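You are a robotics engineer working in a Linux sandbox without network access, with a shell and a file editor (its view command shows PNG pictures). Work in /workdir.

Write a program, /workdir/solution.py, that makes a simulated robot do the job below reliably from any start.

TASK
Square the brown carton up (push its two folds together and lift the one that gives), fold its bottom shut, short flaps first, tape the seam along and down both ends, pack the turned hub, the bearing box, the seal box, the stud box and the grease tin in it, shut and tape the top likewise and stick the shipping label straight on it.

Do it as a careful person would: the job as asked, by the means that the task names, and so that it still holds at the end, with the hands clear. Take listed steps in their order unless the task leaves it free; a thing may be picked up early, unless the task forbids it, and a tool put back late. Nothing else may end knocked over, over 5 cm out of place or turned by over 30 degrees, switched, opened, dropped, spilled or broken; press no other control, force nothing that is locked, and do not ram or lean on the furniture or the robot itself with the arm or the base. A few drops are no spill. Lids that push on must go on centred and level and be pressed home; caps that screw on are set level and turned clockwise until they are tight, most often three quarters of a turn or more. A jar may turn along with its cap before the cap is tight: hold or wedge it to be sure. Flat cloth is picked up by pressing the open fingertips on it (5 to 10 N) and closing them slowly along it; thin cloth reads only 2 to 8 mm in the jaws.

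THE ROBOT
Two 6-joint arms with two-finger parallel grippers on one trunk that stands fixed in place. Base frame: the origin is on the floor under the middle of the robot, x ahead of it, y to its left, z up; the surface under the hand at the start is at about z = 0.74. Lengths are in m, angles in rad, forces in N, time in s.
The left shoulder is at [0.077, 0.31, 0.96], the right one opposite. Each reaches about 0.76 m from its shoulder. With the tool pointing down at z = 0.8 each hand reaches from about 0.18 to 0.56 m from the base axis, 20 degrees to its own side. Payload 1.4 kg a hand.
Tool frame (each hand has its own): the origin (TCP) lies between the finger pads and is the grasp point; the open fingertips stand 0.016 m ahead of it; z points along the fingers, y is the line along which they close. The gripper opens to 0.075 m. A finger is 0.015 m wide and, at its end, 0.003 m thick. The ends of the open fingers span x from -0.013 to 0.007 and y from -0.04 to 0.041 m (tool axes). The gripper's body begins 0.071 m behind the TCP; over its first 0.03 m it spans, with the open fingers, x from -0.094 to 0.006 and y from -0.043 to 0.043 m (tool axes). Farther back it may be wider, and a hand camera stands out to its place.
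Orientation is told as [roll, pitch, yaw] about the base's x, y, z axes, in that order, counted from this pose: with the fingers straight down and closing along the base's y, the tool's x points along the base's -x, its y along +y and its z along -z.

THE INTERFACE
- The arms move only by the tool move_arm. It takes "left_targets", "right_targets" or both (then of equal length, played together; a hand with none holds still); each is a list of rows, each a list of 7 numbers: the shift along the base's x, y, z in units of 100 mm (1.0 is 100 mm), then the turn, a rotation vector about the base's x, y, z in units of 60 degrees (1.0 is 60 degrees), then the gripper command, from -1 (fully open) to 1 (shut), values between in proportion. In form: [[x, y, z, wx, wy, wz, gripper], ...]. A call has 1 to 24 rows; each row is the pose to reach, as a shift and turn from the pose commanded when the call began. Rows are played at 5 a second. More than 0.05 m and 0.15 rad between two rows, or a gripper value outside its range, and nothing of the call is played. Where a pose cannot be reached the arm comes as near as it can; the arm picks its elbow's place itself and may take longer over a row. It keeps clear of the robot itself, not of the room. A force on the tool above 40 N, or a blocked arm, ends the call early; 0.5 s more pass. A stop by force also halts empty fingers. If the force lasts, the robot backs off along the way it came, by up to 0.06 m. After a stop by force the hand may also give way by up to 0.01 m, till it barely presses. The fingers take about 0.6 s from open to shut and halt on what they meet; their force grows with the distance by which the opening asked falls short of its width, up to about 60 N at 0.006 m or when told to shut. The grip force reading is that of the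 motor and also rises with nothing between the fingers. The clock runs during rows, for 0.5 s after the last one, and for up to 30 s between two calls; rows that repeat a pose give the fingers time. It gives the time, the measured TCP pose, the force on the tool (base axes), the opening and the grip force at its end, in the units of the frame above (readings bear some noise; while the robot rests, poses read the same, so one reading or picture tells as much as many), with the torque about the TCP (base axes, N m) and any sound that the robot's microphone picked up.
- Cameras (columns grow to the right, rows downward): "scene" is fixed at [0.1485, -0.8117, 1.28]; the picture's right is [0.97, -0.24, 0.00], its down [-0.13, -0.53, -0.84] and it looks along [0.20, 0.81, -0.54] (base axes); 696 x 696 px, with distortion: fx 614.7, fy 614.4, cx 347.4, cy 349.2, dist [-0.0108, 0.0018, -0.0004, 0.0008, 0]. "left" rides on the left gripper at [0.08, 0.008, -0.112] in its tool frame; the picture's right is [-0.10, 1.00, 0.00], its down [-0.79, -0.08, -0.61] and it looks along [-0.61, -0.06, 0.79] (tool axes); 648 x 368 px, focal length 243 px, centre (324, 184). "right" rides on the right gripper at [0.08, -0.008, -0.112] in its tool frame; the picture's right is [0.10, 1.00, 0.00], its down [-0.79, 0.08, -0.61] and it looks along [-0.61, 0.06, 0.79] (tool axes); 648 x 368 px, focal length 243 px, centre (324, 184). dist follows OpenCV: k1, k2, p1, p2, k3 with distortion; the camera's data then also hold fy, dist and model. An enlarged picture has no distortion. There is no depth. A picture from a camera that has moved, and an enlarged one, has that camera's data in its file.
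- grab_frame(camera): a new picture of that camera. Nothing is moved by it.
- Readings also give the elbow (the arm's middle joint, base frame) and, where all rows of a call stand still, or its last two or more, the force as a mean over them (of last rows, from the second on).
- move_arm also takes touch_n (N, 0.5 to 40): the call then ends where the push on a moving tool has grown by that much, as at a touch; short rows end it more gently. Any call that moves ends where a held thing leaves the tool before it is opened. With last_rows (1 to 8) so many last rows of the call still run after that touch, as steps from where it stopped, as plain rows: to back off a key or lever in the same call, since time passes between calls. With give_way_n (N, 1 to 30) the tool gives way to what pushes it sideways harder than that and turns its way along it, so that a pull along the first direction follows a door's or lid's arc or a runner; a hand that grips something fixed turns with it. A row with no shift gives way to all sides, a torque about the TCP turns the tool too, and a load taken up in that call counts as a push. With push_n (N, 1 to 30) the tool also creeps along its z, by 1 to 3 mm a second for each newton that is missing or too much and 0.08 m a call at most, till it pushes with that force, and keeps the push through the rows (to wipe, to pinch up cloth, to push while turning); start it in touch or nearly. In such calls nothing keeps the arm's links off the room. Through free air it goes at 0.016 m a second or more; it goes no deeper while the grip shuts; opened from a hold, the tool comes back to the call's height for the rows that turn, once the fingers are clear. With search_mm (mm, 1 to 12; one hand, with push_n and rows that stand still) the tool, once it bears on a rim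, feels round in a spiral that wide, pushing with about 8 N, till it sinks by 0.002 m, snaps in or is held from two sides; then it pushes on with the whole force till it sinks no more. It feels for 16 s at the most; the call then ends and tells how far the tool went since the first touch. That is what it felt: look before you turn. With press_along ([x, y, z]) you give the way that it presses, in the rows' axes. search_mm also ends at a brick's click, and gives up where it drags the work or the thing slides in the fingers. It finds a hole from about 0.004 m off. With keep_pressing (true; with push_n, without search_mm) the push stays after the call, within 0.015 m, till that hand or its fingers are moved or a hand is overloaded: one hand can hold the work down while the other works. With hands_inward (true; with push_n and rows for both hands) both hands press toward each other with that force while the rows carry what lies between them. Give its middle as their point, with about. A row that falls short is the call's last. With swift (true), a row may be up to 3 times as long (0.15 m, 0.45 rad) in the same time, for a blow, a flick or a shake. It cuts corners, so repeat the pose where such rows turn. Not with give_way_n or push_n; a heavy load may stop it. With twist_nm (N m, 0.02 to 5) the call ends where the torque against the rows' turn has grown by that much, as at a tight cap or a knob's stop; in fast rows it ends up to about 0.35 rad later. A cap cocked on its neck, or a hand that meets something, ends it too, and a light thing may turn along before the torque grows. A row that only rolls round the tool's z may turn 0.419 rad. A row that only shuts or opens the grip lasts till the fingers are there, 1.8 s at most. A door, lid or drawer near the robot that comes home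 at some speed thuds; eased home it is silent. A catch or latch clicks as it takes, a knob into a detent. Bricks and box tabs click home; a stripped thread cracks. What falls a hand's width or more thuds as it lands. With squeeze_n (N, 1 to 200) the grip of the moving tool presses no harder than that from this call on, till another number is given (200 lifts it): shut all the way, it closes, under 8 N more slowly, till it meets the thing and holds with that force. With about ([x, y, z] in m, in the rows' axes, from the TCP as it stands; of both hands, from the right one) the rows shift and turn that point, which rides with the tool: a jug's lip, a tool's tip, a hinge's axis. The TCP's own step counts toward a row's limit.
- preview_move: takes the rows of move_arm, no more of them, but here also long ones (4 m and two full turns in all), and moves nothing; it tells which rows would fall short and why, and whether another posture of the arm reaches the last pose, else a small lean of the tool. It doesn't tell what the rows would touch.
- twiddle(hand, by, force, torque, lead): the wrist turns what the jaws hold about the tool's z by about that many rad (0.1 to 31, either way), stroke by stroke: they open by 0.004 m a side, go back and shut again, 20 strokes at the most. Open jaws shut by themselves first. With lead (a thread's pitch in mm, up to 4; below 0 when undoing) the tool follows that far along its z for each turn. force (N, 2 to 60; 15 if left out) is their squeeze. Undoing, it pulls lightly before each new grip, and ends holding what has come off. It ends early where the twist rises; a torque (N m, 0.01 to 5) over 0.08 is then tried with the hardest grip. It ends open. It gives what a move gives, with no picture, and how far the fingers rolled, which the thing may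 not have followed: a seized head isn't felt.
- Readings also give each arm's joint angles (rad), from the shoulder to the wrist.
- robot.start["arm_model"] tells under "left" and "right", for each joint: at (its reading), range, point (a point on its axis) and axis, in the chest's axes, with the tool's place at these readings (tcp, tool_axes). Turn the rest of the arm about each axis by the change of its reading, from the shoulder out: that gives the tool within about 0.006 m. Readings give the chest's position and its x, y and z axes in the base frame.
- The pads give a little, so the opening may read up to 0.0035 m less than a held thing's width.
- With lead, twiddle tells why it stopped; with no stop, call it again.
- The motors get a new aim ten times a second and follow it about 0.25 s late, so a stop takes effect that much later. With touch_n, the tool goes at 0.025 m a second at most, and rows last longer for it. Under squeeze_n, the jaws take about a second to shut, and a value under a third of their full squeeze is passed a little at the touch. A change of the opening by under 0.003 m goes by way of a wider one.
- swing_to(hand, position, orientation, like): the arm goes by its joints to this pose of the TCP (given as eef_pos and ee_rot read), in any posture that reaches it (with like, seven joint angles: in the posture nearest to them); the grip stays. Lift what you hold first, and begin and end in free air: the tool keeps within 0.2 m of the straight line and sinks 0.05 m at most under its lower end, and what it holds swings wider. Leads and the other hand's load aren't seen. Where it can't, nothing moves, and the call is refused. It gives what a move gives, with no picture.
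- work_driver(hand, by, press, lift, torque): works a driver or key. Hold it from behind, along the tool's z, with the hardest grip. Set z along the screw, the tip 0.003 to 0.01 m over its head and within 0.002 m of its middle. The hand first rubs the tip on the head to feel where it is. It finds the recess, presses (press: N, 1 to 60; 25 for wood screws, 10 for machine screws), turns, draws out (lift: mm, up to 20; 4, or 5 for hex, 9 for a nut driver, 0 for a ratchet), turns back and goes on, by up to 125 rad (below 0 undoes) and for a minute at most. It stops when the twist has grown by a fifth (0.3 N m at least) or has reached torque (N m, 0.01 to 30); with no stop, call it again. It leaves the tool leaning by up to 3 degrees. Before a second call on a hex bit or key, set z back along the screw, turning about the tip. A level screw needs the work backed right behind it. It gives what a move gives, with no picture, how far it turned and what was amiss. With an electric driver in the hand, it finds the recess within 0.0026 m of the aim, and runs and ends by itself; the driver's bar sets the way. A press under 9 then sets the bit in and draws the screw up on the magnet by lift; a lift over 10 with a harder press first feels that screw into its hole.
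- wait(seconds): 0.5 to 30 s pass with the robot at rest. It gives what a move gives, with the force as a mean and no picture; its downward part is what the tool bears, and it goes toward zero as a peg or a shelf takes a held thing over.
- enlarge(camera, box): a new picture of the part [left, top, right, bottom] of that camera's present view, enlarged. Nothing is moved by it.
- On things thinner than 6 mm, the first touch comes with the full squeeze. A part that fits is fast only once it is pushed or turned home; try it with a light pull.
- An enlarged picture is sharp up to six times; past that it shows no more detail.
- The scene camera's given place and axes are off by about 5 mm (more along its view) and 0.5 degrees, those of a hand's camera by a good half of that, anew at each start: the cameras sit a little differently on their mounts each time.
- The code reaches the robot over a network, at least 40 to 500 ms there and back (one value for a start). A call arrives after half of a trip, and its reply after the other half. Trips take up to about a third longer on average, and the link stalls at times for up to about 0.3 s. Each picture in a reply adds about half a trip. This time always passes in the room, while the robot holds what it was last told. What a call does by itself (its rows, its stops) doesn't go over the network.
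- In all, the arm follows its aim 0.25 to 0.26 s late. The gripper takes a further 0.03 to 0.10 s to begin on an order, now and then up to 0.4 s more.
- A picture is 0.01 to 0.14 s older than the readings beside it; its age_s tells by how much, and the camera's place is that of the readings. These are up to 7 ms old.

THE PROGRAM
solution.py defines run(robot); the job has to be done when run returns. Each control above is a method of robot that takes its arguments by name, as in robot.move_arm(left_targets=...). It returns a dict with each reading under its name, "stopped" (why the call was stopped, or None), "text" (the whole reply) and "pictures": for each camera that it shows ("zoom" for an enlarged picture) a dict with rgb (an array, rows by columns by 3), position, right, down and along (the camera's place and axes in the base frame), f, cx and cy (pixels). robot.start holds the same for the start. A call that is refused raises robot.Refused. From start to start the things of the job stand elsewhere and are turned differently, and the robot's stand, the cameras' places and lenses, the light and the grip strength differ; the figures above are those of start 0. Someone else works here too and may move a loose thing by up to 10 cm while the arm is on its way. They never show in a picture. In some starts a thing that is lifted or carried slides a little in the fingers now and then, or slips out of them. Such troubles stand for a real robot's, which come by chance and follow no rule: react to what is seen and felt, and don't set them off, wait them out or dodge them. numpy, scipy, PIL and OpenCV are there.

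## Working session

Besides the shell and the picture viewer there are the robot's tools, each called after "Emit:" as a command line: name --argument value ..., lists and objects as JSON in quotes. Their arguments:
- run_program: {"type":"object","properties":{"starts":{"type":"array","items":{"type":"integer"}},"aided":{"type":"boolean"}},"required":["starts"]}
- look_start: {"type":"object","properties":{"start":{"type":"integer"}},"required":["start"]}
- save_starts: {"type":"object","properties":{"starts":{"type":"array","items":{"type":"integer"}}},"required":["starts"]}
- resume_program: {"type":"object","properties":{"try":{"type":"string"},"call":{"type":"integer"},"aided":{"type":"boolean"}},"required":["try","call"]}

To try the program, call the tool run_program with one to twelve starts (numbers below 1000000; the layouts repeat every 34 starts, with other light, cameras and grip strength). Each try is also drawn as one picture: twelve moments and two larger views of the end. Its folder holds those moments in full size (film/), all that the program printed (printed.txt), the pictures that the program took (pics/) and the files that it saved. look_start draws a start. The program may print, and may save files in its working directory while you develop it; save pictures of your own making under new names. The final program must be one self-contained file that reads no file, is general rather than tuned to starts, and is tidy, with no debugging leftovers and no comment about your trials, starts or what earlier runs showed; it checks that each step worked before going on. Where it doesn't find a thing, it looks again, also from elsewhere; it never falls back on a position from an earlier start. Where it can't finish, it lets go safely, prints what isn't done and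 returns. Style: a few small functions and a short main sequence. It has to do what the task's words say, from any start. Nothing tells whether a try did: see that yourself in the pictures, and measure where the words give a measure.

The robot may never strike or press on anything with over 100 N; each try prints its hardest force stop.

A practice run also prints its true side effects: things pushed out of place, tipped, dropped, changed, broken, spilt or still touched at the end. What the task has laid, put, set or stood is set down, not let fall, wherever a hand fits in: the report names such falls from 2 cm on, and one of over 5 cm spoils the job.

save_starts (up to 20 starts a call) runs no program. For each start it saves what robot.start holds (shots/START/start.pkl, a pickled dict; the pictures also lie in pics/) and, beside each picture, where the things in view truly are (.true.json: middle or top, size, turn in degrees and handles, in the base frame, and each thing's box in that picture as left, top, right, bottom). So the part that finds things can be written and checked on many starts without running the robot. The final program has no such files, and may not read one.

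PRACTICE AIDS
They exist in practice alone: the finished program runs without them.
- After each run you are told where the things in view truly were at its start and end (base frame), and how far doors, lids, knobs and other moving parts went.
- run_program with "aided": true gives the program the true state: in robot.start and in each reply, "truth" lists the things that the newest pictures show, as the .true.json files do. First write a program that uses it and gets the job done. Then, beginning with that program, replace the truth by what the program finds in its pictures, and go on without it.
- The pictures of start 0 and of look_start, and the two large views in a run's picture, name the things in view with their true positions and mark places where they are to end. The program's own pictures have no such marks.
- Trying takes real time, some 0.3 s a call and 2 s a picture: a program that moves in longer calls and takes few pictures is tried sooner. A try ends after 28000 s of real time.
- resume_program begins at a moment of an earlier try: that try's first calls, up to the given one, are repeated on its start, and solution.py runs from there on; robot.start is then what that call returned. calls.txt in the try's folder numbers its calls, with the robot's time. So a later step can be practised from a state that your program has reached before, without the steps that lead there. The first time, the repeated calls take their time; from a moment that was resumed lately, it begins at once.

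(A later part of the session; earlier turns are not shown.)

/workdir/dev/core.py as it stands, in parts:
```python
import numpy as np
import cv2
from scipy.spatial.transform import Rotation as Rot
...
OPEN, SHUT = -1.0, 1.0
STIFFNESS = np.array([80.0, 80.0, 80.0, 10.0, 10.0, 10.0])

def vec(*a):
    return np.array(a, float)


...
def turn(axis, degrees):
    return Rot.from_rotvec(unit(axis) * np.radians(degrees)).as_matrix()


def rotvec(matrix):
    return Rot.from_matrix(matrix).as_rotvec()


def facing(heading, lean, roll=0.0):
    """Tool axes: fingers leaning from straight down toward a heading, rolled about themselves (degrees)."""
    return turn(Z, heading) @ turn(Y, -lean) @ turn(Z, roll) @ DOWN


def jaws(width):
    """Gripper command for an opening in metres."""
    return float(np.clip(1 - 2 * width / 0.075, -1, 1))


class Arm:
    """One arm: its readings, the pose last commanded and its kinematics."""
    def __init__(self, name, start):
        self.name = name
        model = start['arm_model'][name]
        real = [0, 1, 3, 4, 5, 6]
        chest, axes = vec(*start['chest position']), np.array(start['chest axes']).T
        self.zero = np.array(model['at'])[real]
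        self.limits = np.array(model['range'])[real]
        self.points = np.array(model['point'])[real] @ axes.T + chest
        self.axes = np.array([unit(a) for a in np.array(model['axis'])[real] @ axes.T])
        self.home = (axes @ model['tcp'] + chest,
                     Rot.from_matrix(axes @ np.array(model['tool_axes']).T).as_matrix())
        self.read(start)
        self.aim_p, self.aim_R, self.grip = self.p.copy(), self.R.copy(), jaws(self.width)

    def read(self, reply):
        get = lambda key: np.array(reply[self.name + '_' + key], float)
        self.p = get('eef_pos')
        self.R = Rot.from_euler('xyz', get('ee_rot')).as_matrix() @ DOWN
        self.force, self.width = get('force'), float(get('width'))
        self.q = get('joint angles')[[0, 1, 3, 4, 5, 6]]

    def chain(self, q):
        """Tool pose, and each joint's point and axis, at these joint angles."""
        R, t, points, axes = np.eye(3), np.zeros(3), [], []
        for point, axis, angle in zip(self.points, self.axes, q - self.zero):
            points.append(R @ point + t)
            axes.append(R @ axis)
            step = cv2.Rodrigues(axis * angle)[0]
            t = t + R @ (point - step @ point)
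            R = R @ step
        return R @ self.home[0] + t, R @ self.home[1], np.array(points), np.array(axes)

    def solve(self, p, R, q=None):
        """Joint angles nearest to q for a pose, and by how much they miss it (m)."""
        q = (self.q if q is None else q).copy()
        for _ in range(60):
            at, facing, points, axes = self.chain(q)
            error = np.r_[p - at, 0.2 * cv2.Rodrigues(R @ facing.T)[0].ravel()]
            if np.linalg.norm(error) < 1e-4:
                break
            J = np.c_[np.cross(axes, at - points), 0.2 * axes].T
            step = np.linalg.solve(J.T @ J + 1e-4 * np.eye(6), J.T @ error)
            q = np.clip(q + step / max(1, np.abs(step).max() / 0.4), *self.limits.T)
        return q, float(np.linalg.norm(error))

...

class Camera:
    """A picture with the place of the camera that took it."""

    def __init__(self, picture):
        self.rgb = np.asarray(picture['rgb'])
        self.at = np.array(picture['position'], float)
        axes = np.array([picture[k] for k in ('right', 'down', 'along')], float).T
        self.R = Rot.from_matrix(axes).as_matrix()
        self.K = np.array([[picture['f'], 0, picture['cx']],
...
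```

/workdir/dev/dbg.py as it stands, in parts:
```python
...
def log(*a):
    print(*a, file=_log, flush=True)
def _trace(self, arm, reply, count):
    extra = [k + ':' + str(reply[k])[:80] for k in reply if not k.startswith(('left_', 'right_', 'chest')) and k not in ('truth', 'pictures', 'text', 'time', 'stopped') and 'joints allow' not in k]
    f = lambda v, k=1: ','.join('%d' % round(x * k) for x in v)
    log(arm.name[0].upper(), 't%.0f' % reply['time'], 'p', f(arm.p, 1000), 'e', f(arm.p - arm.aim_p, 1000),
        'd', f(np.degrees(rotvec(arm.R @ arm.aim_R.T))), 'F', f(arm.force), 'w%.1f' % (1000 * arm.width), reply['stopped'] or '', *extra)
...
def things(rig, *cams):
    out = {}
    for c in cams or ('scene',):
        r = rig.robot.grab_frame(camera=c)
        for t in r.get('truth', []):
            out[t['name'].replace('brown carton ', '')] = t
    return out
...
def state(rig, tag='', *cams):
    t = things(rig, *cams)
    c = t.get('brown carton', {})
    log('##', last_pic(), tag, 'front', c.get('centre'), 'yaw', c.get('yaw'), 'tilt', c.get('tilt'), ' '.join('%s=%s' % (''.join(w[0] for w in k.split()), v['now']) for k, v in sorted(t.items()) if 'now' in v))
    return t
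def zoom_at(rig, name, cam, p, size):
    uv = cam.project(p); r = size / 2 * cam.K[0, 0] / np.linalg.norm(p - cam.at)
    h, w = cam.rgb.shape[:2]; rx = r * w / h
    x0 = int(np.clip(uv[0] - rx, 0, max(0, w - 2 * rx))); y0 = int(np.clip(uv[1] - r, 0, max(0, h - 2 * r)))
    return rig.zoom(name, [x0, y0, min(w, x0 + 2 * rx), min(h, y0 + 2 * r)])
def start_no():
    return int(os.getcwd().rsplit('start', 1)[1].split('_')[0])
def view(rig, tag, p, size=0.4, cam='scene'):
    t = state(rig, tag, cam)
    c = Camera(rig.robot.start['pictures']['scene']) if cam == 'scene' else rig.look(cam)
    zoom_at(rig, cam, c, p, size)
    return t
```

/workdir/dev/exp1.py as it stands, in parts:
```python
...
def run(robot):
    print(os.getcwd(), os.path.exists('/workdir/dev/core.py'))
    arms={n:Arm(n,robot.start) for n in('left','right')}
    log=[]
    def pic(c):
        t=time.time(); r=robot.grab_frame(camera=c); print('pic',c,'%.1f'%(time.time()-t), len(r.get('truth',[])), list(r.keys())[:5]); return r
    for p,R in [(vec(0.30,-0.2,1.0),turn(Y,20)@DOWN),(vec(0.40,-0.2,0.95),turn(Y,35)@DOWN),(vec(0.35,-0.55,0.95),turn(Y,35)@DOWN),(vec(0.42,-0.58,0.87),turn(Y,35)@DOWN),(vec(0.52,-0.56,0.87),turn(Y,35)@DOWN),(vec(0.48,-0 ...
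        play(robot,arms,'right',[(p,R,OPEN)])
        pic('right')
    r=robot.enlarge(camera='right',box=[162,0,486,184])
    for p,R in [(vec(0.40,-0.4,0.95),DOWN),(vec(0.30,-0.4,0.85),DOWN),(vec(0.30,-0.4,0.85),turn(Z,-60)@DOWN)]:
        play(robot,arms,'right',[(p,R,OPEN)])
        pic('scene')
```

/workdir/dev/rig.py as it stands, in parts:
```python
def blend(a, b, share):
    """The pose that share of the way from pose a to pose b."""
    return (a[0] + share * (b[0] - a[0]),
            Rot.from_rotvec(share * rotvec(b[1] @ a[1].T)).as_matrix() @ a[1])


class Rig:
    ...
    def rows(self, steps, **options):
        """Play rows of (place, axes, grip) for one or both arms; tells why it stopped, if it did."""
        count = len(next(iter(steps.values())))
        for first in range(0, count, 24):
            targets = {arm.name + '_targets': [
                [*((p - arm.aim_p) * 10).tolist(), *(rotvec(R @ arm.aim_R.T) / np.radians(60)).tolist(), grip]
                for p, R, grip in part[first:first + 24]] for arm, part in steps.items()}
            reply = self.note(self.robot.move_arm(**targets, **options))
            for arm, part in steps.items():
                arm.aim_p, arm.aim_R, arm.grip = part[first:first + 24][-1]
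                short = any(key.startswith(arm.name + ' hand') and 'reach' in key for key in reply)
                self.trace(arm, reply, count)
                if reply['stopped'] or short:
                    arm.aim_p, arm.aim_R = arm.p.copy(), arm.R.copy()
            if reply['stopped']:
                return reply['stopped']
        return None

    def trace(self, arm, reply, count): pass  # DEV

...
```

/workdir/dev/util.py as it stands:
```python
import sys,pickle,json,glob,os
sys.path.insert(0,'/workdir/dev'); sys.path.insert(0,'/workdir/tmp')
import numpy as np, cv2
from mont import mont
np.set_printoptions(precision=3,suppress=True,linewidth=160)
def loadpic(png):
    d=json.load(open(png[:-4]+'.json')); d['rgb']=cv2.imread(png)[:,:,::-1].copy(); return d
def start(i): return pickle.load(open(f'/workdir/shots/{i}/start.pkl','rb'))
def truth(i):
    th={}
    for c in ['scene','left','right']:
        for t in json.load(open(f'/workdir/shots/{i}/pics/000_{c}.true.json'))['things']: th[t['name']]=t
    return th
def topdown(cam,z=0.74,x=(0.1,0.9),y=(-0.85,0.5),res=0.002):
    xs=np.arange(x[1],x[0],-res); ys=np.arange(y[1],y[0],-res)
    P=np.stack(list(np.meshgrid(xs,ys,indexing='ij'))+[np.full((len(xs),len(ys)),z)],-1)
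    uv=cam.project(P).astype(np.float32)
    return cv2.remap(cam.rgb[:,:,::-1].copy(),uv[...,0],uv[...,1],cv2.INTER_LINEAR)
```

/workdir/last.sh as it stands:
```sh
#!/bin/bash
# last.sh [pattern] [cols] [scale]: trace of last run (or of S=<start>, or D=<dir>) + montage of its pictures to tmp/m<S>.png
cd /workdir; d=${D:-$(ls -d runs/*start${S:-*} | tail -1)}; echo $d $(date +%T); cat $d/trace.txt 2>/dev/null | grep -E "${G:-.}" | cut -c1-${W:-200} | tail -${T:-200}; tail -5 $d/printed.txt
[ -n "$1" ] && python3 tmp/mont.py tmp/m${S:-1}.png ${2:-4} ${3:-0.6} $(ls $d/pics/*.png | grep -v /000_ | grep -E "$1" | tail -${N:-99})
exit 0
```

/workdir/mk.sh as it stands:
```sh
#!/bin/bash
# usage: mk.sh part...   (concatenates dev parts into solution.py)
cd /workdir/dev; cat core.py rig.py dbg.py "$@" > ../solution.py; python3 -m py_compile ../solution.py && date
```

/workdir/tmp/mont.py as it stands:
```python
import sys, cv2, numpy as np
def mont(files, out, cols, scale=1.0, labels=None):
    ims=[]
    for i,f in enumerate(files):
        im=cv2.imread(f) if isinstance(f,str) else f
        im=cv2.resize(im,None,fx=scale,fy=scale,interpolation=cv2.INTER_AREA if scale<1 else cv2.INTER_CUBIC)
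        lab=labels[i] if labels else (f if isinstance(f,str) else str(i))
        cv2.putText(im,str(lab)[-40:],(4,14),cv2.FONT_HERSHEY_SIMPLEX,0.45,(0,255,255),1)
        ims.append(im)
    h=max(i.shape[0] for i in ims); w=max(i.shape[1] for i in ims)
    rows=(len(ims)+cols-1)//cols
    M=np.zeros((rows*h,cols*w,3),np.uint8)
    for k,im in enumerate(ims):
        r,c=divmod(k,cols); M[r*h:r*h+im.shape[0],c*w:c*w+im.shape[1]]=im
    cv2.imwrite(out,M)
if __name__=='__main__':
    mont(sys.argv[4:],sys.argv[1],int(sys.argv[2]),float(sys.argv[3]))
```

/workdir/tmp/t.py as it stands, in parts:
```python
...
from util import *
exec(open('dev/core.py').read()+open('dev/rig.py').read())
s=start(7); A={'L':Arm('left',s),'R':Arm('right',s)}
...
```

```bash
cd /workdir; python3 - <<'E'
s=open('dev/core.py').read()
a=s.index("    def solve(self, p, R, q=None):"); b=s.index("class Camera:")
new='''    def solve(self, p, R):
        """Joint angles for a pose, and how far (rad) the nearest joint stays from its end."""
        x, z = R[:, 0], R[:, 2]
        wrist = p - 0.1665 * z - 0.0437 * x - self.shoulder
        swing = np.arctan2(wrist[1], wrist[0])
        out = vec(np.cos(swing), np.sin(swing), 0)
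        pitch = np.arctan2(-z[2], z @ out)
        far, high = wrist @ out - 0.0738 * np.cos(pitch) - 0.02, wrist[2] + 0.0738 * np.sin(pitch)
        stretch = (far ** 2 + high ** 2 - 0.264 ** 2 - 0.2522 ** 2) / (2 * 0.264 * 0.2522)
        bend = np.arccos(np.clip(stretch, -1, 1))
        upper = np.arctan2(high, far) + np.arctan2(0.2522 * np.sin(bend), 0.264 + 0.2522 * np.cos(bend))
        side = np.sin(pitch) * out + np.cos(pitch) * Z
        q = vec(swing, np.pi / 2 - upper, bend + 0.2402, pitch + upper - bend - 0.2402,
                np.pi / 2 - np.arcsin(np.clip(z @ np.cross(Z, out), -1, 1)),
                np.arctan2(np.cross(x, side) @ z, -side @ x))
        room = min((q - self.limits[:, 0]).min(), (self.limits[:, 1] - q).min(), bend - 0.15)
        return q, float(room if stretch < 1 else 1 - stretch - 0.15)

    def bearing(self, p, R, loads):
        """The pose to command so that the soft joints stand at (p, R) while they exert (force, point) loads."""
        q = np.clip(self.solve(p, R)[0], *self.limits.T)
        here, faced, points, axes = self.chain(q)
        torque = sum(np.cross(axes, at - points) @ force for force, at in loads)
        there, turned = self.chain(np.clip(q + torque / STIFFNESS, *self.limits.T))[:2]
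        return p + there - here, turned @ faced.T @ R

    def command(self, aim):
        """The pose to command for an aim, allowing for the load, the push and the known offset."""
        p, R, loads = aim.p, aim.R, []
        if self.load:
            loads.append((self.load[0] * Z, p + R @ self.load[1]))
        if aim.push.any():
            loads.append((aim.push, p + R @ self.tip))
        if loads:
            p, R = self.bearing(p, R, loads)
        return p + self.trim[:3], Rot.from_rotvec(self.trim[3:]).as_matrix() @ R

    def pose(self, at=None, R=None, grip=None, push=None):
        """An aim that puts the working tip at a place; what is left out stays as it is."""
        R = self.aim.R if R is None else R
        at = self.aim.p + self.aim.R @ self.tip if at is None else at
        return Aim(at - R @ self.tip, R, self.aim.grip if grip is None else grip,
                   np.zeros(3) if push is None else push)

    @property
    def at(self):
        return self.p + self.R @ self.tip


'''
s=s[:a]+new+s[b:]
s=s.replace('''        self.read(start)
        self.aim_p, self.aim_R, self.grip = self.p.copy(), self.R.copy(), jaws(self.width)
''','''        self.shoulder = vec(*self.points[0, :2], self.points[1, 2])
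        self.read(start)
        self.tip, self.load, self.trim = FINGERTIP, None, np.zeros(6)
        self.aim, self.sent = Aim(self.p, self.R, jaws(self.width), np.zeros(3)), (self.p, self.R)
''')
s=s.replace("import numpy as np\n","from collections import namedtuple\n\nimport numpy as np\n")
s=s.replace("STIFFNESS =","FINGERTIP = 0.016 * Z\nAim = namedtuple('Aim', 'p R grip push')\nSTIFFNESS =")
s=s.replace('''            step = cv2.Rodrigues''','''            step = cv2.Rodrigues''')
open('dev/core.py','w').write(s)
open('dev/rig.py','w').write('''def blend(a, b, share, tip):
    """The aim that share of the way from aim a to aim b, with the tip on a straight line."""
    R = Rot.from_rotvec(share * rotvec(b.R @ a.R.T)).as_matrix() @ a.R
    at = (1 - share) * (a.p + a.R @ tip) + share * (b.p + b.R @ tip)
    return Aim(at - R @ tip, R, b.grip, a.push + share * (b.push - a.push))


def steps_between(a, b, speed, spin):
    """How many rows it takes from one pose to another."""
    return int(np.ceil(5 * max(np.linalg.norm(b[0] - a[0]) / speed,
                               np.linalg.norm(rotvec(b[1] @ a[1].T)) / spin, 0.01)))


class Rig:
    """Both arms and the cameras."""

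    def __init__(self, robot):
        self.robot = robot
        self.left, self.right = Arm('left', robot.start), Arm('right', robot.start)
        self.arms = (self.left, self.right)
        self.reply = robot.start

    def note(self, reply):
        self.reply = reply
        for arm in self.arms:
            arm.read(reply)
        return reply

    def look(self, camera):
        return Camera(self.robot.grab_frame(camera=camera)['pictures'][camera])

    def zoom(self, camera, box):
        return Camera(self.robot.enlarge(camera=camera, box=[int(v) for v in box])['pictures']['zoom'])

    def play(self, aims, **options):
        """Play equally many aims for one or both arms as rows; tells why it stopped, if it did."""
        rows, last = {arm: [] for arm in aims}, {arm: arm.sent for arm in aims}
        for step in zip(*aims.values()):
            sent = {arm: arm.command(aim) for arm, aim in zip(aims, step)}
            count = max(steps_between(last[arm], sent[arm], 0.245, 0.74) for arm in aims)
            for arm, aim in zip(aims, step):
                ends = [Aim(*pose, aim.grip, aim.push) for pose in (last[arm], sent[arm])]
                rows[arm] += [(blend(*ends, (k + 1) / count, np.zeros(3)), aim) for k in range(count)]
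            last = sent
        for first in range(0, len(rows[arm]), 24):
            targets = {arm.name + '_targets': [
                [*((row.p - arm.sent[0]) * 10).tolist(), *(rotvec(row.R @ arm.sent[1].T) / np.radians(60)).tolist(),
                 row.grip] for row, _ in part[first:first + 24]] for arm, part in rows.items()}
            reply = self.note(self.robot.move_arm(**targets, **options))
            trouble = reply['stopped']
            for arm, part in rows.items():
                row, arm.aim = part[first:first + 24][-1]
                arm.sent = row[:2]
                self.trace(arm, reply)  # DEV
                short = any(key.startswith(arm.name + ' hand') and 'reach' in key for key in reply)
                if reply['stopped'] or short:
                    arm.aim, arm.sent = Aim(arm.p, arm.R, row.grip, np.zeros(3)), (arm.p, arm.R)
                    arm.trim = np.zeros(6)
                    trouble = trouble or 'out of reach'
            if trouble:
                return trouble
        return None

    def follow(self, paths, speed=0.2, spin=0.7, hold=0, **options):
        """Move arms together in straight lines through equally many aims each."""
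        aims = {arm: [arm.aim] for arm in paths}
        for step in zip(*paths.values()):
            count = max(steps_between(arm.command(aims[arm][-1]), arm.command(to), speed, spin)
                        for arm, to in zip(paths, step))
            for arm, to in zip(paths, step):
                aims[arm] += [blend(aims[arm][-1], to, (k + 1) / count, arm.tip) for k in range(count)]
        return self.play({arm: part[1:] + part[-1:] * hold for arm, part in aims.items()}, **options)

    def travel(self, goals):
        """Move arms through free air by their joints, which keeps every pose on the way within reach."""
        ends = {arm: [np.clip(arm.solve(*aim[:2])[0], *(arm.limits + vec(0.02, -0.02)).T) for aim in (arm.aim, goal)]
                for arm, goal in goals.items()}
        count = max(int(np.abs(b - a).max() / 0.11) + 2 for a, b in ends.values())
        aims = {}
        for arm, (a, b) in ends.items():
            arm.trim = np.zeros(6)
            floor = min(arm.aim.p[2], goals[arm].p[2])
            poses = [arm.chain(a + (b - a) * k / count)[:2] for k in range(1, count)]
            aims[arm] = [Aim(vec(*p[:2], max(p[2], floor)), R, goals[arm].grip, np.zeros(3)) for p, R in poses]
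            aims[arm].append(goals[arm])
        return self.play(aims)

    def go(self, arm, at=None, R=None, grip=None, push=None, **options):
        return self.follow({arm: [arm.pose(at, R, grip, push)]}, **options)

    def shift(self, arm, by, **options):
        return self.follow({arm: [arm.aim._replace(p=arm.aim.p + by)]}, **options)

    def settle(self, *arms, within=0.0015, tries=3):
        """Take out sag and friction, so that arms in free air stand where they were sent."""
        for _ in range(tries):
            off = {arm: np.r_[arm.aim.p - arm.p, rotvec(arm.aim.R @ arm.R.T)] for arm in arms}
            off = {arm: error for arm, error in off.items()
                   if np.linalg.norm(error[:3]) > within or np.linalg.norm(error[3:]) > 0.025}
            if not off:
                return
            for arm, error in off.items():
                arm.trim = arm.trim + 0.8 * error
            self.play({arm: [arm.aim] for arm in off})


''')
s=open('dev/dbg.py').read()
s=s.replace("def _trace(self, arm, reply, count):","def _trace(self, arm, reply):").replace("'p', f(arm.p, 1000), 'e', f(arm.p - arm.aim_p, 1000)","'at', f(arm.at, 1000), 'e', f(arm.at - arm.aim.p - arm.aim.R @ arm.tip, 1000)").replace("arm.aim_R.T","arm.aim.R.T")
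open('dev/dbg.py','w').write(s)
E
python3 - <<'E'
import sys; sys.path.insert(0,'/workdir/dev')
from util import *
exec(open('/workdir/dev/core.py').read())
for i in (0,5,11):
  for n in ('left','right'):
    a=Arm(n,start(i)); print(a.q,a.solve(a.p,a.R))
    rng=np.random.default_rng(0); w=0
    for k in range(300):
        q=rng.uniform([-1,-.3,.6,-1.3,.3,-2],[1,1.2,2.4,1.5,2.8,2]); p,R=a.chain(q)[:2]; q2,m=a.solve(p,R)
        e=np.abs(q2-q).max()
        if e>.05: w+=1
    print(w)
E
```

```text
[-0.546  0.091  1.573  1.464  1.588 -0.545] (array([0.546, 0.09 , 1.574, 1.463, 1.553, 0.543]), 0.07311493680085501)
300
[0.698 0.15  1.534 1.44  1.564 0.698] (array([0.699, 0.148, 1.537, 1.439, 1.564, 0.699]), 0.09697782097701402)
1
[-0.354  0.101  1.726  1.321  1.588 -0.353] (array([0.354, 0.101, 1.727, 1.322, 1.553, 0.354]), 0.2140936818666359)
300
[0.225 0.155 1.595 1.384 1.562 0.223] (array([0.226, 0.156, 1.596, 1.385, 1.564, 0.226]), 0.1508247981178985)
1
[0.309 0.274 1.609 1.246 1.566 0.307] (array([-0.309,  0.273,  1.61 ,  1.247,  1.577, -0.309]), 0.2890000260821344)
300
[0.607 0.389 1.456 1.309 1.578 0.604] (array([0.608, 0.387, 1.46 , 1.307, 1.577, 0.603]), 0.22856641693781876)
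1
```

```bash
cd /workdir; python3 - <<'E'
s=open('dev/core.py').read()
s=s.replace("""        q = vec(swing, np.pi / 2 - upper, bend + 0.2402, pitch + upper - bend - 0.2402,
                np.pi / 2 - np.arcsin(np.clip(z @ np.cross(Z, out), -1, 1)),
                np.arctan2(np.cross(x, side) @ z, -side @ x))
""","""        mirror = np.sign(self.axes[0, 2])
        q = vec(mirror * swing, np.pi / 2 - upper, bend + 0.2402, pitch + upper - bend - 0.2402,
                np.pi / 2 - mirror * np.arcsin(np.clip(z @ np.cross(Z, out), -1, 1)),
                mirror * np.arctan2(np.cross(x, side) @ z, -side @ x))
""")
open('dev/core.py','w').write(s)
E
python3 - <<'E'
import sys; sys.path.insert(0,'/workdir/dev')
from util import *
exec(open('/workdir/dev/core.py').read())
for i in (0,5):
  for n in ('left','right'):
    a=Arm(n,start(i)); print(a.q,a.solve(a.p,a.R), a.limits[0])
    rng=np.random.default_rng(0); w=0
    for k in range(300):
        q=rng.uniform([-1,-.3,.6,-1.3,.3,-2],[1,1.2,2.4,1.5,2.8,2]); p,R=a.chain(q)[:2]; q2,m=a.solve(p,R)
        e=np.abs(q2-q).max()
        if e>.05: w+=1
    print(w)
E
cat > dev/e.py <<'E'
def gun_reversed(rig):
    Rr=rig.right; Rr.tip=np.zeros(3)
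    u=turn(Z,10)@X; v=np.cross(Z,u); o=vec(.484,-.516,.769)
    g=o-0.045*u-0.017*v; g[2]=0.768; R=facing(10,30)
    rig.travel({Rr:Rr.pose(g+0.12*Z-0.02*u,R,OPEN)}); rig.go(Rr,g,speed=0.1); rig.settle(Rr)
    rig.go(Rr,grip=SHUT,hold=4)
    T=turn(Z,40); g=g+vec(0,-.0,0); rig.go(Rr,g,T@R,speed=0.08); rig.settle(Rr); u=Rr.R@R.T@u; u[2]=0; v=np.cross(Z,u); g=Rr.p.copy(); g[2]=.768
    o=g+0.045*u+0.017*v; ro=o+.1415*u-.0505*v; ro[2]=.769
    rig.go(Rr,grip=OPEN,hold=3); rig.shift(Rr,0.1*Z); R=facing(np.degrees(np.arctan2(u[1],u[0])),15,180)
    g=g-0.012*u
    rig.travel({Rr:Rr.pose(g+0.1*Z,R)}); rig.go(Rr,g,speed=0.1); rig.settle(Rr); rig.go(Rr,grip=SHUT,hold=4); view(rig,'rev',g,0.4); log(things(rig,'right').get('red tape gun'),o)
    G=np.c_[u,v,Z]; rel=G.T@R; Rr.tip=R.T@(ro-g); Rr.load=(4.2,R.T@(o+0.03*u-g))
    rig.shift(Rr,0.12*Z,speed=.1)
    return lambda d,a: turn(Z,d)@turn(Y,a)@turn(X,90)@rel
def B(rig,tests):
    L,Rr=rig.left,rig.right
    cam=Camera(rig.robot.start['pictures']['scene'])
    work=gun_reversed(rig)
    rig.travel({L:L.pose(vec(.53,-.04,.80),facing(-60,45,0),SHUT)}); rig.go(L,vec(.53,-.04,.747),speed=0.05); rig.go(L,push=-10*Z)
    p=vec(.45,-.36,.85); d=-75
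    for a,f in tests:
        W=work(d,a); p[2]=.80; log('margin',a,Rr.solve(*Rr.pose(p,W)[:2])); rig.follow({Rr:[Rr.pose(p,W)]},speed=.1); rig.settle(Rr); p[2]=.764
        rig.go(Rr,p,speed=.04); rig.go(Rr,p,push=-f*Z,speed=.05,hold=5); zoom_at(rig,'scene',cam,p+0.02*Z,0.12); rig.look('right')
        p=p-0.05*turn(Z,d)@X; rig.go(Rr,p,push=-f*Z,speed=.04); zoom_at(rig,'scene',cam,p+0.02*Z,0.16)
    p=p+vec(0,0.02,.05); rig.go(Rr,p,speed=.05); zoom_at(rig,'scene',cam,p,0.25); state(rig,'end')
def run(robot):
    rig=Rig(robot); k=start_no()//34
    [lambda:B(rig,((30,12),(60,12))),lambda:B(rig,((90,12),(60,8))),lambda:B(rig,((120,6),(90,6)))][k]()
E
./mk.sh e.py
```

```text
[-0.546  0.091  1.573  1.464  1.588 -0.545] (array([-0.546,  0.09 ,  1.574,  1.463,  1.589, -0.543]), 0.07311493680085501) [-2.583  3.019]
1
[0.698 0.15  1.534 1.44  1.564 0.698] (array([0.699, 0.148, 1.537, 1.439, 1.564, 0.699]), 0.09697782097701402) [-2.583  3.019]
1
[-0.354  0.101  1.726  1.321  1.588 -0.353] (array([-0.354,  0.101,  1.727,  1.322,  1.589, -0.354]), 0.2140936818666359) [-2.583  3.019]
1
[0.225 0.155 1.595 1.384 1.562 0.223] (array([0.226, 0.156, 1.596, 1.385, 1.564, 0.226]), 0.1508247981178985) [-2.583  3.019]
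1
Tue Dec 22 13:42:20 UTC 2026
```

Emit:
run_program --starts '[7,41,75]' --aided true

```text
start 7: the program ran to its end; ended at 48 s after 39 calls; force stops 0; side effects: kit carton left top is still touched; kit gun is still touched; picture: runs/016_start7/film.png
truly, at the start (base frame, m): brown carton middle [0.45, -0.125, 0.742], turned -90.0 degrees; turned hub middle [0.49, 0.199, 0.755], turned 74.0 degrees; brown carton inside top [0.41, -0.125, 0.818], turned -90.0 degrees; bearing box middle [0.346, 0.024, 0.75], turned 169.0 degrees; seal box middle [0.321, 0.172, 0.751], turned 34.0 degrees; stud box middle [0.478, 0.04, 0.754], turned -144.0 degrees; grease tin middle [0.338, 0.253, 0.753], turned -25.0 degrees; shipping label middle [0.568, 0.11, 0.815], turned -90.0 degrees; brown carton left bottom flap middle [0.37, -0.095, 0.748], turned to 0.0 degrees (shut 90.0, open 0.0); brown carton front bottom flap middle [0.366, -0.125, 0.742], turned to 0.0 degrees (shut 90.0, open 0.0); brown carton left wall middle [0.45, -0.095, 0.748], turned to 2.0 degrees (shut 90.0, open 0.0); brown carton back bottom flap middle [0.366, -0.275, 0.751], turned to 0.0 degrees (shut 90.0, open 0.0); brown carton right bottom flap middle [0.37, -0.305, 0.744], turned to -0.0 degrees (shut 90.0, open 0.0); brown carton back wall middle [0.45, -0.275, 0.751], turned to 178.0 degrees (shut 90.0, open 0.0); brown carton left top flap middle [0.53, -0.095, 0.748], turned to 0.0 degrees (shut 90.0, open 0.0); brown carton front top flap middle [0.534, -0.125, 0.742], turned to 0.0 degrees (shut 90.0, open 0.0)
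truly, at the end (base frame, m): brown carton middle [0.452, -0.126, 0.742], turned -91.0 degrees; turned hub middle [0.49, 0.199, 0.755], turned 74.0 degrees; brown carton inside top [0.412, -0.125, 0.819], turned -91.0 degrees; bearing box middle [0.346, 0.024, 0.75], turned 169.0 degrees; seal box middle [0.321, 0.172, 0.751], turned 34.0 degrees; stud box middle [0.478, 0.04, 0.754], turned -144.0 degrees; grease tin middle [0.338, 0.253, 0.753], turned -25.0 degrees; shipping label middle [0.568, 0.11, 0.815], turned -90.0 degrees; brown carton left top flap middle [0.532, -0.097, 0.748], turned to 0.3 degrees (shut 90.0, open 0.0); red tape gun middle [0.338, -0.348, 0.804], turned 8.0 degrees; brown carton front top flap middle [0.536, -0.127, 0.742], turned to 0.0 degrees (shut 90.0, open 0.0); brown carton right bottom flap middle [0.37, -0.305, 0.744], turned to -0.2 degrees (shut 90.0, open 0.0); brown carton left wall middle [0.452, -0.096, 0.748], turned to 2.0 degrees (shut 90.0, open 0.0); brown carton back bottom flap middle [0.366, -0.275, 0.751], turned to 0.6 degrees (shut 90.0, open 0.0); label feeder middle [0.601, 0.11, 0.777], turned -90.0 degrees; brown carton right wall middle [0.449, -0.306, 0.744], turned to 2.0 degrees (shut 90.0, open 0.0)
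truly, parts that move: brown carton left bottom flap turns from 90 (shut) to 0 (open) degrees: 0 at the start, 0 to 0 on the way, 0 at the end; brown carton front bottom flap turns from 90 (shut) to 0 (open) degrees: 0 at the start, 0 to 0 on the way, 0 at the end; brown carton left wall turns from 90 (shut) to 0 (open) degrees: 2 at the start, 2 to 2 on the way, 2 at the end; brown carton back bottom flap turns from 90 (shut) to 0 (open) degrees: 0 at the start, 0 to 0.6 on the way, 0.6 at the end; brown carton right bottom flap turns from 90 (shut) to 0 (open) degrees: -0 at the start, -0.2 to -0 on the way, -0.2 at the end; brown carton back wall turns from 90 (shut) to 0 (open) degrees: 178 at the start, 178 to 178 on the way, 178 at the end; brown carton left top flap turns from 90 (shut) to 0 (open) degrees: 0 at the start, 0 to 0.4 on the way, 0.3 at the end; brown carton front top flap turns from 90 (shut) to 0 (open) degrees: 0 at the start, 0 to 0 on the way, 0 at the end

start 41: the program ran to its end; ended at 79 s after 45 calls; force stops 0; side effects: kit carton left top is still touched; kit gun is still touched; picture: runs/016_start41/film.png
truly, at the start (base frame, m): brown carton middle [0.45, -0.125, 0.742], turned -90.0 degrees; turned hub middle [0.49, 0.199, 0.755], turned 74.0 degrees; brown carton inside top [0.41, -0.125, 0.818], turned -90.0 degrees; bearing box middle [0.346, 0.024, 0.75], turned 169.0 degrees; seal box middle [0.321, 0.172, 0.751], turned 34.0 degrees; stud box middle [0.478, 0.04, 0.754], turned -144.0 degrees; grease tin middle [0.338, 0.253, 0.753], turned -25.0 degrees; shipping label middle [0.568, 0.11, 0.815], turned -90.0 degrees; brown carton left bottom flap middle [0.37, -0.095, 0.748], turned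 to 0.0 degrees (shut 90.0, open 0.0); brown carton front bottom flap middle [0.366, -0.125, 0.742], turned to 0.0 degrees (shut 90.0, open 0.0); brown carton back bottom flap middle [0.366, -0.275, 0.751], turned to 0.0 degrees (shut 90.0, open 0.0); brown carton left wall middle [0.45, -0.095, 0.748], turned to 2.0 degrees (shut 90.0, open 0.0); brown carton right bottom flap middle [0.37, -0.305, 0.744], turned to -0.0 degrees (shut 90.0, open 0.0); brown carton back wall middle [0.45, -0.275, 0.751], turned to 178.0 degrees (shut 90.0, open 0.0); brown carton right wall middle [0.45, -0.305, 0.744], turned to 2.0 degrees (shut 90.0, open 0.0); brown carton left top flap middle [0.53, -0.095, 0.748], turned to 0.0 degrees (shut 90.0, open 0.0)
truly, at the end (base frame, m): brown carton middle [0.452, -0.126, 0.742], turned -91.0 degrees; turned hub middle [0.49, 0.199, 0.755], turned 74.0 degrees; brown carton inside top [0.412, -0.125, 0.819], turned -91.0 degrees; bearing box middle [0.346, 0.024, 0.75], turned 169.0 degrees; seal box middle [0.321, 0.172, 0.751], turned 34.0 degrees; stud box middle [0.478, 0.04, 0.754], turned -144.0 degrees; grease tin middle [0.338, 0.253, 0.753], turned -25.0 degrees; shipping label middle [0.568, 0.11, 0.815], turned -90.0 degrees; brown carton left top flap middle [0.532, -0.097, 0.748], turned to 0.4 degrees (shut 90.0, open 0.0); red tape gun middle [0.415, -0.218, 0.956], turned -75.0 degrees; brown carton front top flap middle [0.536, -0.127, 0.742], turned to -0.0 degrees (shut 90.0, open 0.0); brown carton left wall middle [0.452, -0.096, 0.748], turned to 2.0 degrees (shut 90.0, open 0.0); label feeder middle [0.601, 0.11, 0.777], turned -90.0 degrees; brown carton left bottom flap middle [0.372, -0.094, 0.748], turned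 to 0.0 degrees (shut 90.0, open 0.0); brown carton front bottom flap middle [0.368, -0.124, 0.742], turned to 0.0 degrees (shut 90.0, open 0.0); brown carton back top flap middle [0.533, -0.277, 0.751], turned to 0.0 degrees (shut 90.0, open 0.0)
truly, parts that move: brown carton left bottom flap turns from 90 (shut) to 0 (open) degrees: 0 at the start, 0 to 0 on the way, 0 at the end; brown carton front bottom flap turns from 90 (shut) to 0 (open) degrees: 0 at the start, 0 to 0 on the way, 0 at the end; brown carton back bottom flap turns from 90 (shut) to 0 (open) degrees: 0 at the start, 0 to 0 on the way, 0 at the end; brown carton left wall turns from 90 (shut) to 0 (open) degrees: 2 at the start, 2 to 2 on the way, 2 at the end; brown carton right bottom flap turns from 90 (shut) to 0 (open) degrees: -0 at the start, -0 to -0 on the way, -0 at the end; brown carton back wall turns from 90 (shut) to 0 (open) degrees: 178 at the start, 178 to 178 on the way, 178 at the end; brown carton right wall turns from 90 (shut) to 0 (open) degrees: 2 at the start, 2 to 2 on the way, 2 at the end; brown carton left top flap turns from 90 (shut) to 0 (open) degrees: 0 at the start, 0 to 0.4 on the way, 0.4 at the end

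start 75: the program ran to its end; ended at 62 s after 41 calls; force stops 0; side effects: kit carton left top is still touched; kit gun is still touched; picture: runs/016_start75/film.png
truly, at the start (base frame, m): brown carton middle [0.45, -0.125, 0.742], turned -90.0 degrees; turned hub middle [0.49, 0.199, 0.755], turned 74.0 degrees; brown carton inside top [0.41, -0.125, 0.818], turned -90.0 degrees; bearing box middle [0.346, 0.024, 0.75], turned 169.0 degrees; seal box middle [0.321, 0.172, 0.751], turned 34.0 degrees; stud box middle [0.478, 0.04, 0.754], turned -144.0 degrees; grease tin middle [0.338, 0.253, 0.753], turned -25.0 degrees; shipping label middle [0.568, 0.11, 0.815], turned -90.0 degrees; brown carton left bottom flap middle [0.37, -0.095, 0.748], turned to 0.0 degrees (shut 90.0, open 0.0); brown carton front bottom flap middle [0.366, -0.125, 0.742], turned to 0.0 degrees (shut 90.0, open 0.0); brown carton left wall middle [0.45, -0.095, 0.748], turned to 2.0 degrees (shut 90.0, open 0.0); brown carton back bottom flap middle [0.366, -0.275, 0.751], turned to 0.0 degrees (shut 90.0, open 0.0); brown carton right bottom flap middle [0.37, -0.305, 0.744], turned to -0.0 degrees (shut 90.0, open 0.0); brown carton back wall middle [0.45, -0.275, 0.751], turned to 178.0 degrees (shut 90.0, open 0.0); brown carton left top flap middle [0.53, -0.095, 0.748], turned to 0.0 degrees (shut 90.0, open 0.0); brown carton right wall middle [0.45, -0.305, 0.744], turned to 2.0 degrees (shut 90.0, open 0.0)
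truly, at the end (base frame, m): brown carton middle [0.452, -0.126, 0.742], turned -91.0 degrees; turned hub middle [0.49, 0.199, 0.755], turned 74.0 degrees; brown carton inside top [0.412, -0.125, 0.819], turned -91.0 degrees; bearing box middle [0.346, 0.024, 0.75], turned 169.0 degrees; seal box middle [0.321, 0.172, 0.751], turned 34.0 degrees; stud box middle [0.478, 0.04, 0.754], turned -144.0 degrees; grease tin middle [0.338, 0.253, 0.753], turned -25.0 degrees; shipping label middle [0.568, 0.11, 0.815], turned -90.0 degrees; brown carton left top flap middle [0.532, -0.097, 0.748], turned to 0.3 degrees (shut 90.0, open 0.0); red tape gun middle [0.431, -0.293, 0.95], turned 104.0 degrees; brown carton front top flap middle [0.536, -0.127, 0.742], turned to -0.0 degrees (shut 90.0, open 0.0); brown carton left wall middle [0.452, -0.096, 0.748], turned to 2.0 degrees (shut 90.0, open 0.0); label feeder middle [0.601, 0.11, 0.777], turned -90.0 degrees; brown carton left bottom flap middle [0.372, -0.095, 0.748], turned to 0.0 degrees (shut 90.0, open 0.0); brown carton front bottom flap middle [0.368, -0.125, 0.742], turned to 0.0 degrees (shut 90.0, open 0.0); brown carton back top flap middle [0.533, -0.277, 0.751], turned to 0.0 degrees (shut 90.0, open 0.0)
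truly, parts that move: brown carton left bottom flap turns from 90 (shut) to 0 (open) degrees: 0 at the start, 0 to 0 on the way, 0 at the end; brown carton front bottom flap turns from 90 (shut) to 0 (open) degrees: 0 at the start, 0 to 0 on the way, 0 at the end; brown carton left wall turns from 90 (shut) to 0 (open) degrees: 2 at the start, 2 to 2 on the way, 2 at the end; brown carton back bottom flap turns from 90 (shut) to 0 (open) degrees: 0 at the start, 0 to 0 on the way, 0 at the end; brown carton right bottom flap turns from 90 (shut) to 0 (open) degrees: -0 at the start, -0 to -0 on the way, -0 at the end; brown carton back wall turns from 90 (shut) to 0 (open) degrees: 178 at the start, 178 to 178 on the way, 178 at the end; brown carton left top flap turns from 90 (shut) to 0 (open) degrees: 0 at the start, 0 to 0.4 on the way, 0.3 at the end; brown carton right wall turns from 90 (shut) to 0 (open) degrees: 2 at the start, 2 to 2 on the way, 2 at the end
```

```bash
cd /workdir; for s in 7 41 75; do S=$s W=170 T=24 ./last.sh zoom 3 0.6; done
```

```text
runs/016_start7 13:44:19
R t15 at 440,-541,861 e -3,-1,-7 d 0,1,0 F 0,1,0 w74.9 
R t21 at 426,-530,875 e 1,0,2 d 0,0,0 F 0,0,0 w74.9 
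R t22 at 437,-550,869 e 2,2,1 d 0,0,0 F -3,3,-1 w74.9 
R t24 at 437,-551,770 e 2,1,2 d 0,0,0 F -1,0,-1 w74.9 
R t25 at 436,-552,768 e 1,0,0 d 0,0,0 F 0,0,1 w74.9 
R t27 at 435,-551,766 e 0,0,-2 d 0,0,0 F 0,1,0 w21.7 
## 020 rev front [0.45, -0.125, 0.742] yaw -90.0 tilt 0 bbf=0.0 btf=0.0 bw=178.0 fbf=0.0 lbf=0.0 rbf=-0.0 rw=2.0
{'name': 'red tape gun', 'centre': [0.461, -0.493, 0.769], 'size': [0.307, 0.125, 0.058], 'yaw': 50.0, 'tilt': 0, 'foot_top_z': [0.74, 0.798], 'handles': [[0.414, -0.576,
R t29 at 592,-420,887 e 3,1,-2 d 0,0,0 F 3,-3,-4 w21.7 
L t32 at 529,-41,802 e -1,-1,2 d 0,0,0 F -1,-1,0 w0.3 
L t34 at 536,-45,761 e 6,-5,14 d -1,-1,0 F -1,0,1 w0.3 
L t35 at 533,-43,757 e 3,-3,10 d -1,-1,0 F -3,1,12 w0.3 
margin 30 (array([ 0.579,  0.179,  2.863, -1.32 ,  2.111, -0.984]), 0.19086700647421884)
R t37 at 543,-403,857 e 93,-43,57 d -79,-4,78 F 0,-3,-5 w21.7  right hand out of reach, approached as far as the arm can:row 7 (row 7: joint 6 at its end (1 is at the sho
R t41 at 479,-371,833 e 29,-11,69 d 2,-7,0 F 0,1,-3 w21.7  right hand out of reach, approached as far as the arm can:row 15 (row 15: the arm would meet the robot's body; 
R t42 at 480,-370,833 e 30,-10,69 d 0,0,0 F 0,0,-4 w21.7  right hand out of reach, approached as far as the arm can:row 1 (row 1: the arm would meet the robot's body; sho
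R t43 at 480,-371,833 e 43,-59,69 d 0,0,0 F 0,0,-2 w21.7  right hand out of reach, approached as far as the arm can:row 1 (row 1: the arm would meet the robot's body; sho
margin 60 (array([ 0.28 , -0.378,  2.713, -0.536,  1.718, -0.505]), 0.3410806339240544)
R t44 at 480,-371,833 e 43,-59,33 d -101,-35,79 F 0,0,-3 w21.7  right hand out of reach, approached as far as the arm can:row 1 (row 1: the arm would meet the robot's bod
R t45 at 480,-371,833 e 43,-59,69 d 0,0,0 F -1,0,-2 w21.7  right hand out of reach, approached as far as the arm can:row 1 (row 1: the arm would meet the robot's body; sh
R t45 at 480,-371,833 e 43,-59,69 d 0,0,0 F 0,0,-3 w21.7  right hand out of reach, approached as far as the arm can:row 1 (row 1: the arm would meet the robot's body; sho
R t46 at 480,-371,833 e 51,-99,64 d 0,0,0 F 0,0,-2 w21.7  right hand out of reach, approached as far as the arm can:row 1 (row 1: the arm would meet the robot's body; sho
R t47 at 480,-371,833 e 56,-127,19 d 0,0,0 F 0,0,-3 w21.7  right hand out of reach, approached as far as the arm can:row 1 (row 1: the arm would meet the robot's body; sh
## 046 end front [0.452, -0.126, 0.742] yaw -91.0 tilt 0 bbf=0.6 ftf=0.0 ltf=0.3 lw=2.0 rbf=-0.2 rw=2.0
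runs/016_start41 13:44:19
## 021 rev front [0.45, -0.125, 0.742] yaw -90.0 tilt 0 bbf=0.0 btf=0.0 bw=178.0 fbf=0.0 ftf=0.0 rbf=-0.0 rw=2.0
{'name': 'red tape gun', 'centre': [0.461, -0.493, 0.769], 'size': [0.307, 0.125, 0.058], 'yaw': 50.0, 'tilt': 0, 'foot_top_z': [0.74, 0.798], 'handles': [[0.414, -0.576,
R t34 at 589,-418,882 e 1,1,-7 d 0,0,0 F 2,-1,-5 w21.8 
L t39 at 531,-35,800 e 1,5,0 d 1,0,0 F -4,2,0 w0.0 
L t41 at 537,-41,761 e 7,-1,14 d 0,-1,0 F -1,1,2 w0.0 
L t42 at 536,-39,756 e 6,1,9 d 0,-1,0 F 0,0,12 w0.0 
margin 90 (array([-0.473, -0.105,  2.384, -0.361,  0.867, -0.23 ]), 0.6704005627317362)
R t47 at 448,-362,795 e -2,-2,-5 d 0,1,-1 F 2,-1,-2 w21.8 
R t48 at 449,-361,798 e -1,-1,-2 d 0,0,0 F 3,-1,-3 w21.8 
R t49 at 451,-359,801 e 1,1,1 d 0,0,0 F 1,-2,-4 w21.8 
R t50 at 451,-360,801 e 1,0,1 d 0,0,0 F 1,0,-4 w21.8 
R t52 at 451,-359,768 e 1,1,4 d 0,0,0 F 0,0,-3 w21.8 
R t56 at 449,-360,764 e -1,0,0 d 0,0,0 F 0,0,7 w21.8 
R t59 at 442,-327,764 e 5,-15,0 d -2,-1,-1 F 1,0,8 w21.8 
margin 60 (array([ 0.281, -0.378,  2.713, -0.535,  1.72 , -0.504]), 0.34171079164232676)
R t62 at 434,-312,798 e -3,0,-2 d 0,1,0 F -1,0,-5 w21.8 
R t63 at 440,-310,803 e 3,2,3 d 0,-1,0 F 0,0,-4 w21.8 
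R t64 at 440,-311,802 e 3,1,2 d 0,-1,0 F 1,1,-4 w21.8 
R t65 at 438,-311,801 e 1,1,1 d 0,0,0 F 0,0,-4 w21.8 
R t67 at 440,-310,769 e 3,2,5 d 0,-1,0 F -1,0,-1 w21.8 
R t71 at 437,-309,766 e 0,2,2 d 0,0,0 F 1,1,4 w21.8 
R t74 at 423,-273,766 e -2,-9,2 d -1,0,-1 F 0,-2,4 w21.8 
R t78 at 424,-243,813 e -1,1,-1 d 0,0,0 F 1,0,-4 w21.8 
## 057 end front [0.452, -0.126, 0.742] yaw -91.0 tilt 0 btf=0.0 fbf=0.0 ftf=-0.0 lbf=0.0 ltf=0.4 lw=2.0
runs/016_start75 13:44:20
R t23 at 438,-549,869 e 2,1,1 d 0,0,0 F 0,-1,0 w74.5 
R t25 at 438,-550,772 e 2,0,4 d 0,0,0 F 0,1,0 w74.5 
R t26 at 436,-550,768 e 0,0,0 d 0,0,0 F -2,3,0 w74.5 
R t28 at 436,-549,767 e 0,1,-1 d 0,0,0 F -2,2,0 w21.9 
## 020 rev front [0.45, -0.125, 0.742] yaw -90.0 tilt 0 bbf=0.0 btf=0.0 bw=178.0 lbf=0.0 rbf=-0.0 rw=2.0
{'name': 'red tape gun', 'centre': [0.461, -0.494, 0.769], 'size': [0.307, 0.125, 0.058], 'yaw': 50.0, 'tilt': 0, 'foot_top_z': [0.74, 0.798], 'handles': [[0.414, -0.577,
R t30 at 587,-417,882 e -1,1,-7 d 0,0,0 F 1,-1,-4 w21.9 
L t34 at 529,-39,800 e -1,1,0 d 0,0,0 F -3,2,1 w0.2 
L t35 at 536,-44,761 e 6,-4,14 d -1,-1,0 F -1,0,1 w0.2 
L t37 at 535,-41,756 e 5,-1,9 d 0,-1,0 F 1,-1,12 w0.2 
margin 120 (array([-0.736,  0.381,  2.024, -0.339,  0.491,  0.094]), 0.4560926616036163)
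R t41 at 448,-362,796 e -2,-2,-4 d 0,1,0 F 1,-1,-4 w21.9 
R t42 at 449,-361,799 e -1,-1,-1 d 0,0,0 F 1,-1,-4 w21.9 
R t43 at 450,-362,768 e 0,-2,4 d -1,0,0 F -1,1,-2 w21.9 
R t46 at 452,-364,761 e 2,-4,-3 d -1,0,0 F 0,0,1 w21.9 
R t48 at 438,-316,761 e 1,-5,-3 d -1,-1,0 F -1,0,2 w21.9 
margin 90 (array([-0.327, -0.234,  2.499, -0.382,  1.004, -0.171]), 0.5553155642607721)
R t51 at 440,-311,805 e 3,1,5 d 0,-1,0 F 2,0,-4 w21.9 
R t52 at 438,-312,801 e 1,0,1 d 0,0,0 F 2,0,-4 w21.9 
R t53 at 439,-312,766 e 2,0,2 d 0,-1,0 F 0,0,-3 w21.9 
R t56 at 437,-312,764 e 0,0,0 d 0,0,0 F 1,-1,1 w21.9 
R t59 at 431,-271,765 e 7,-8,1 d -1,-1,0 F 4,-1,1 w21.9 
R t62 at 422,-244,811 e -3,-1,-3 d 0,0,0 F 0,0,-5 w21.9 
## 050 end front [0.452, -0.126, 0.742] yaw -91.0 tilt 0 btf=0.0 fbf=0.0 ftf=-0.0 lbf=0.0 ltf=0.3 lw=2.0
```

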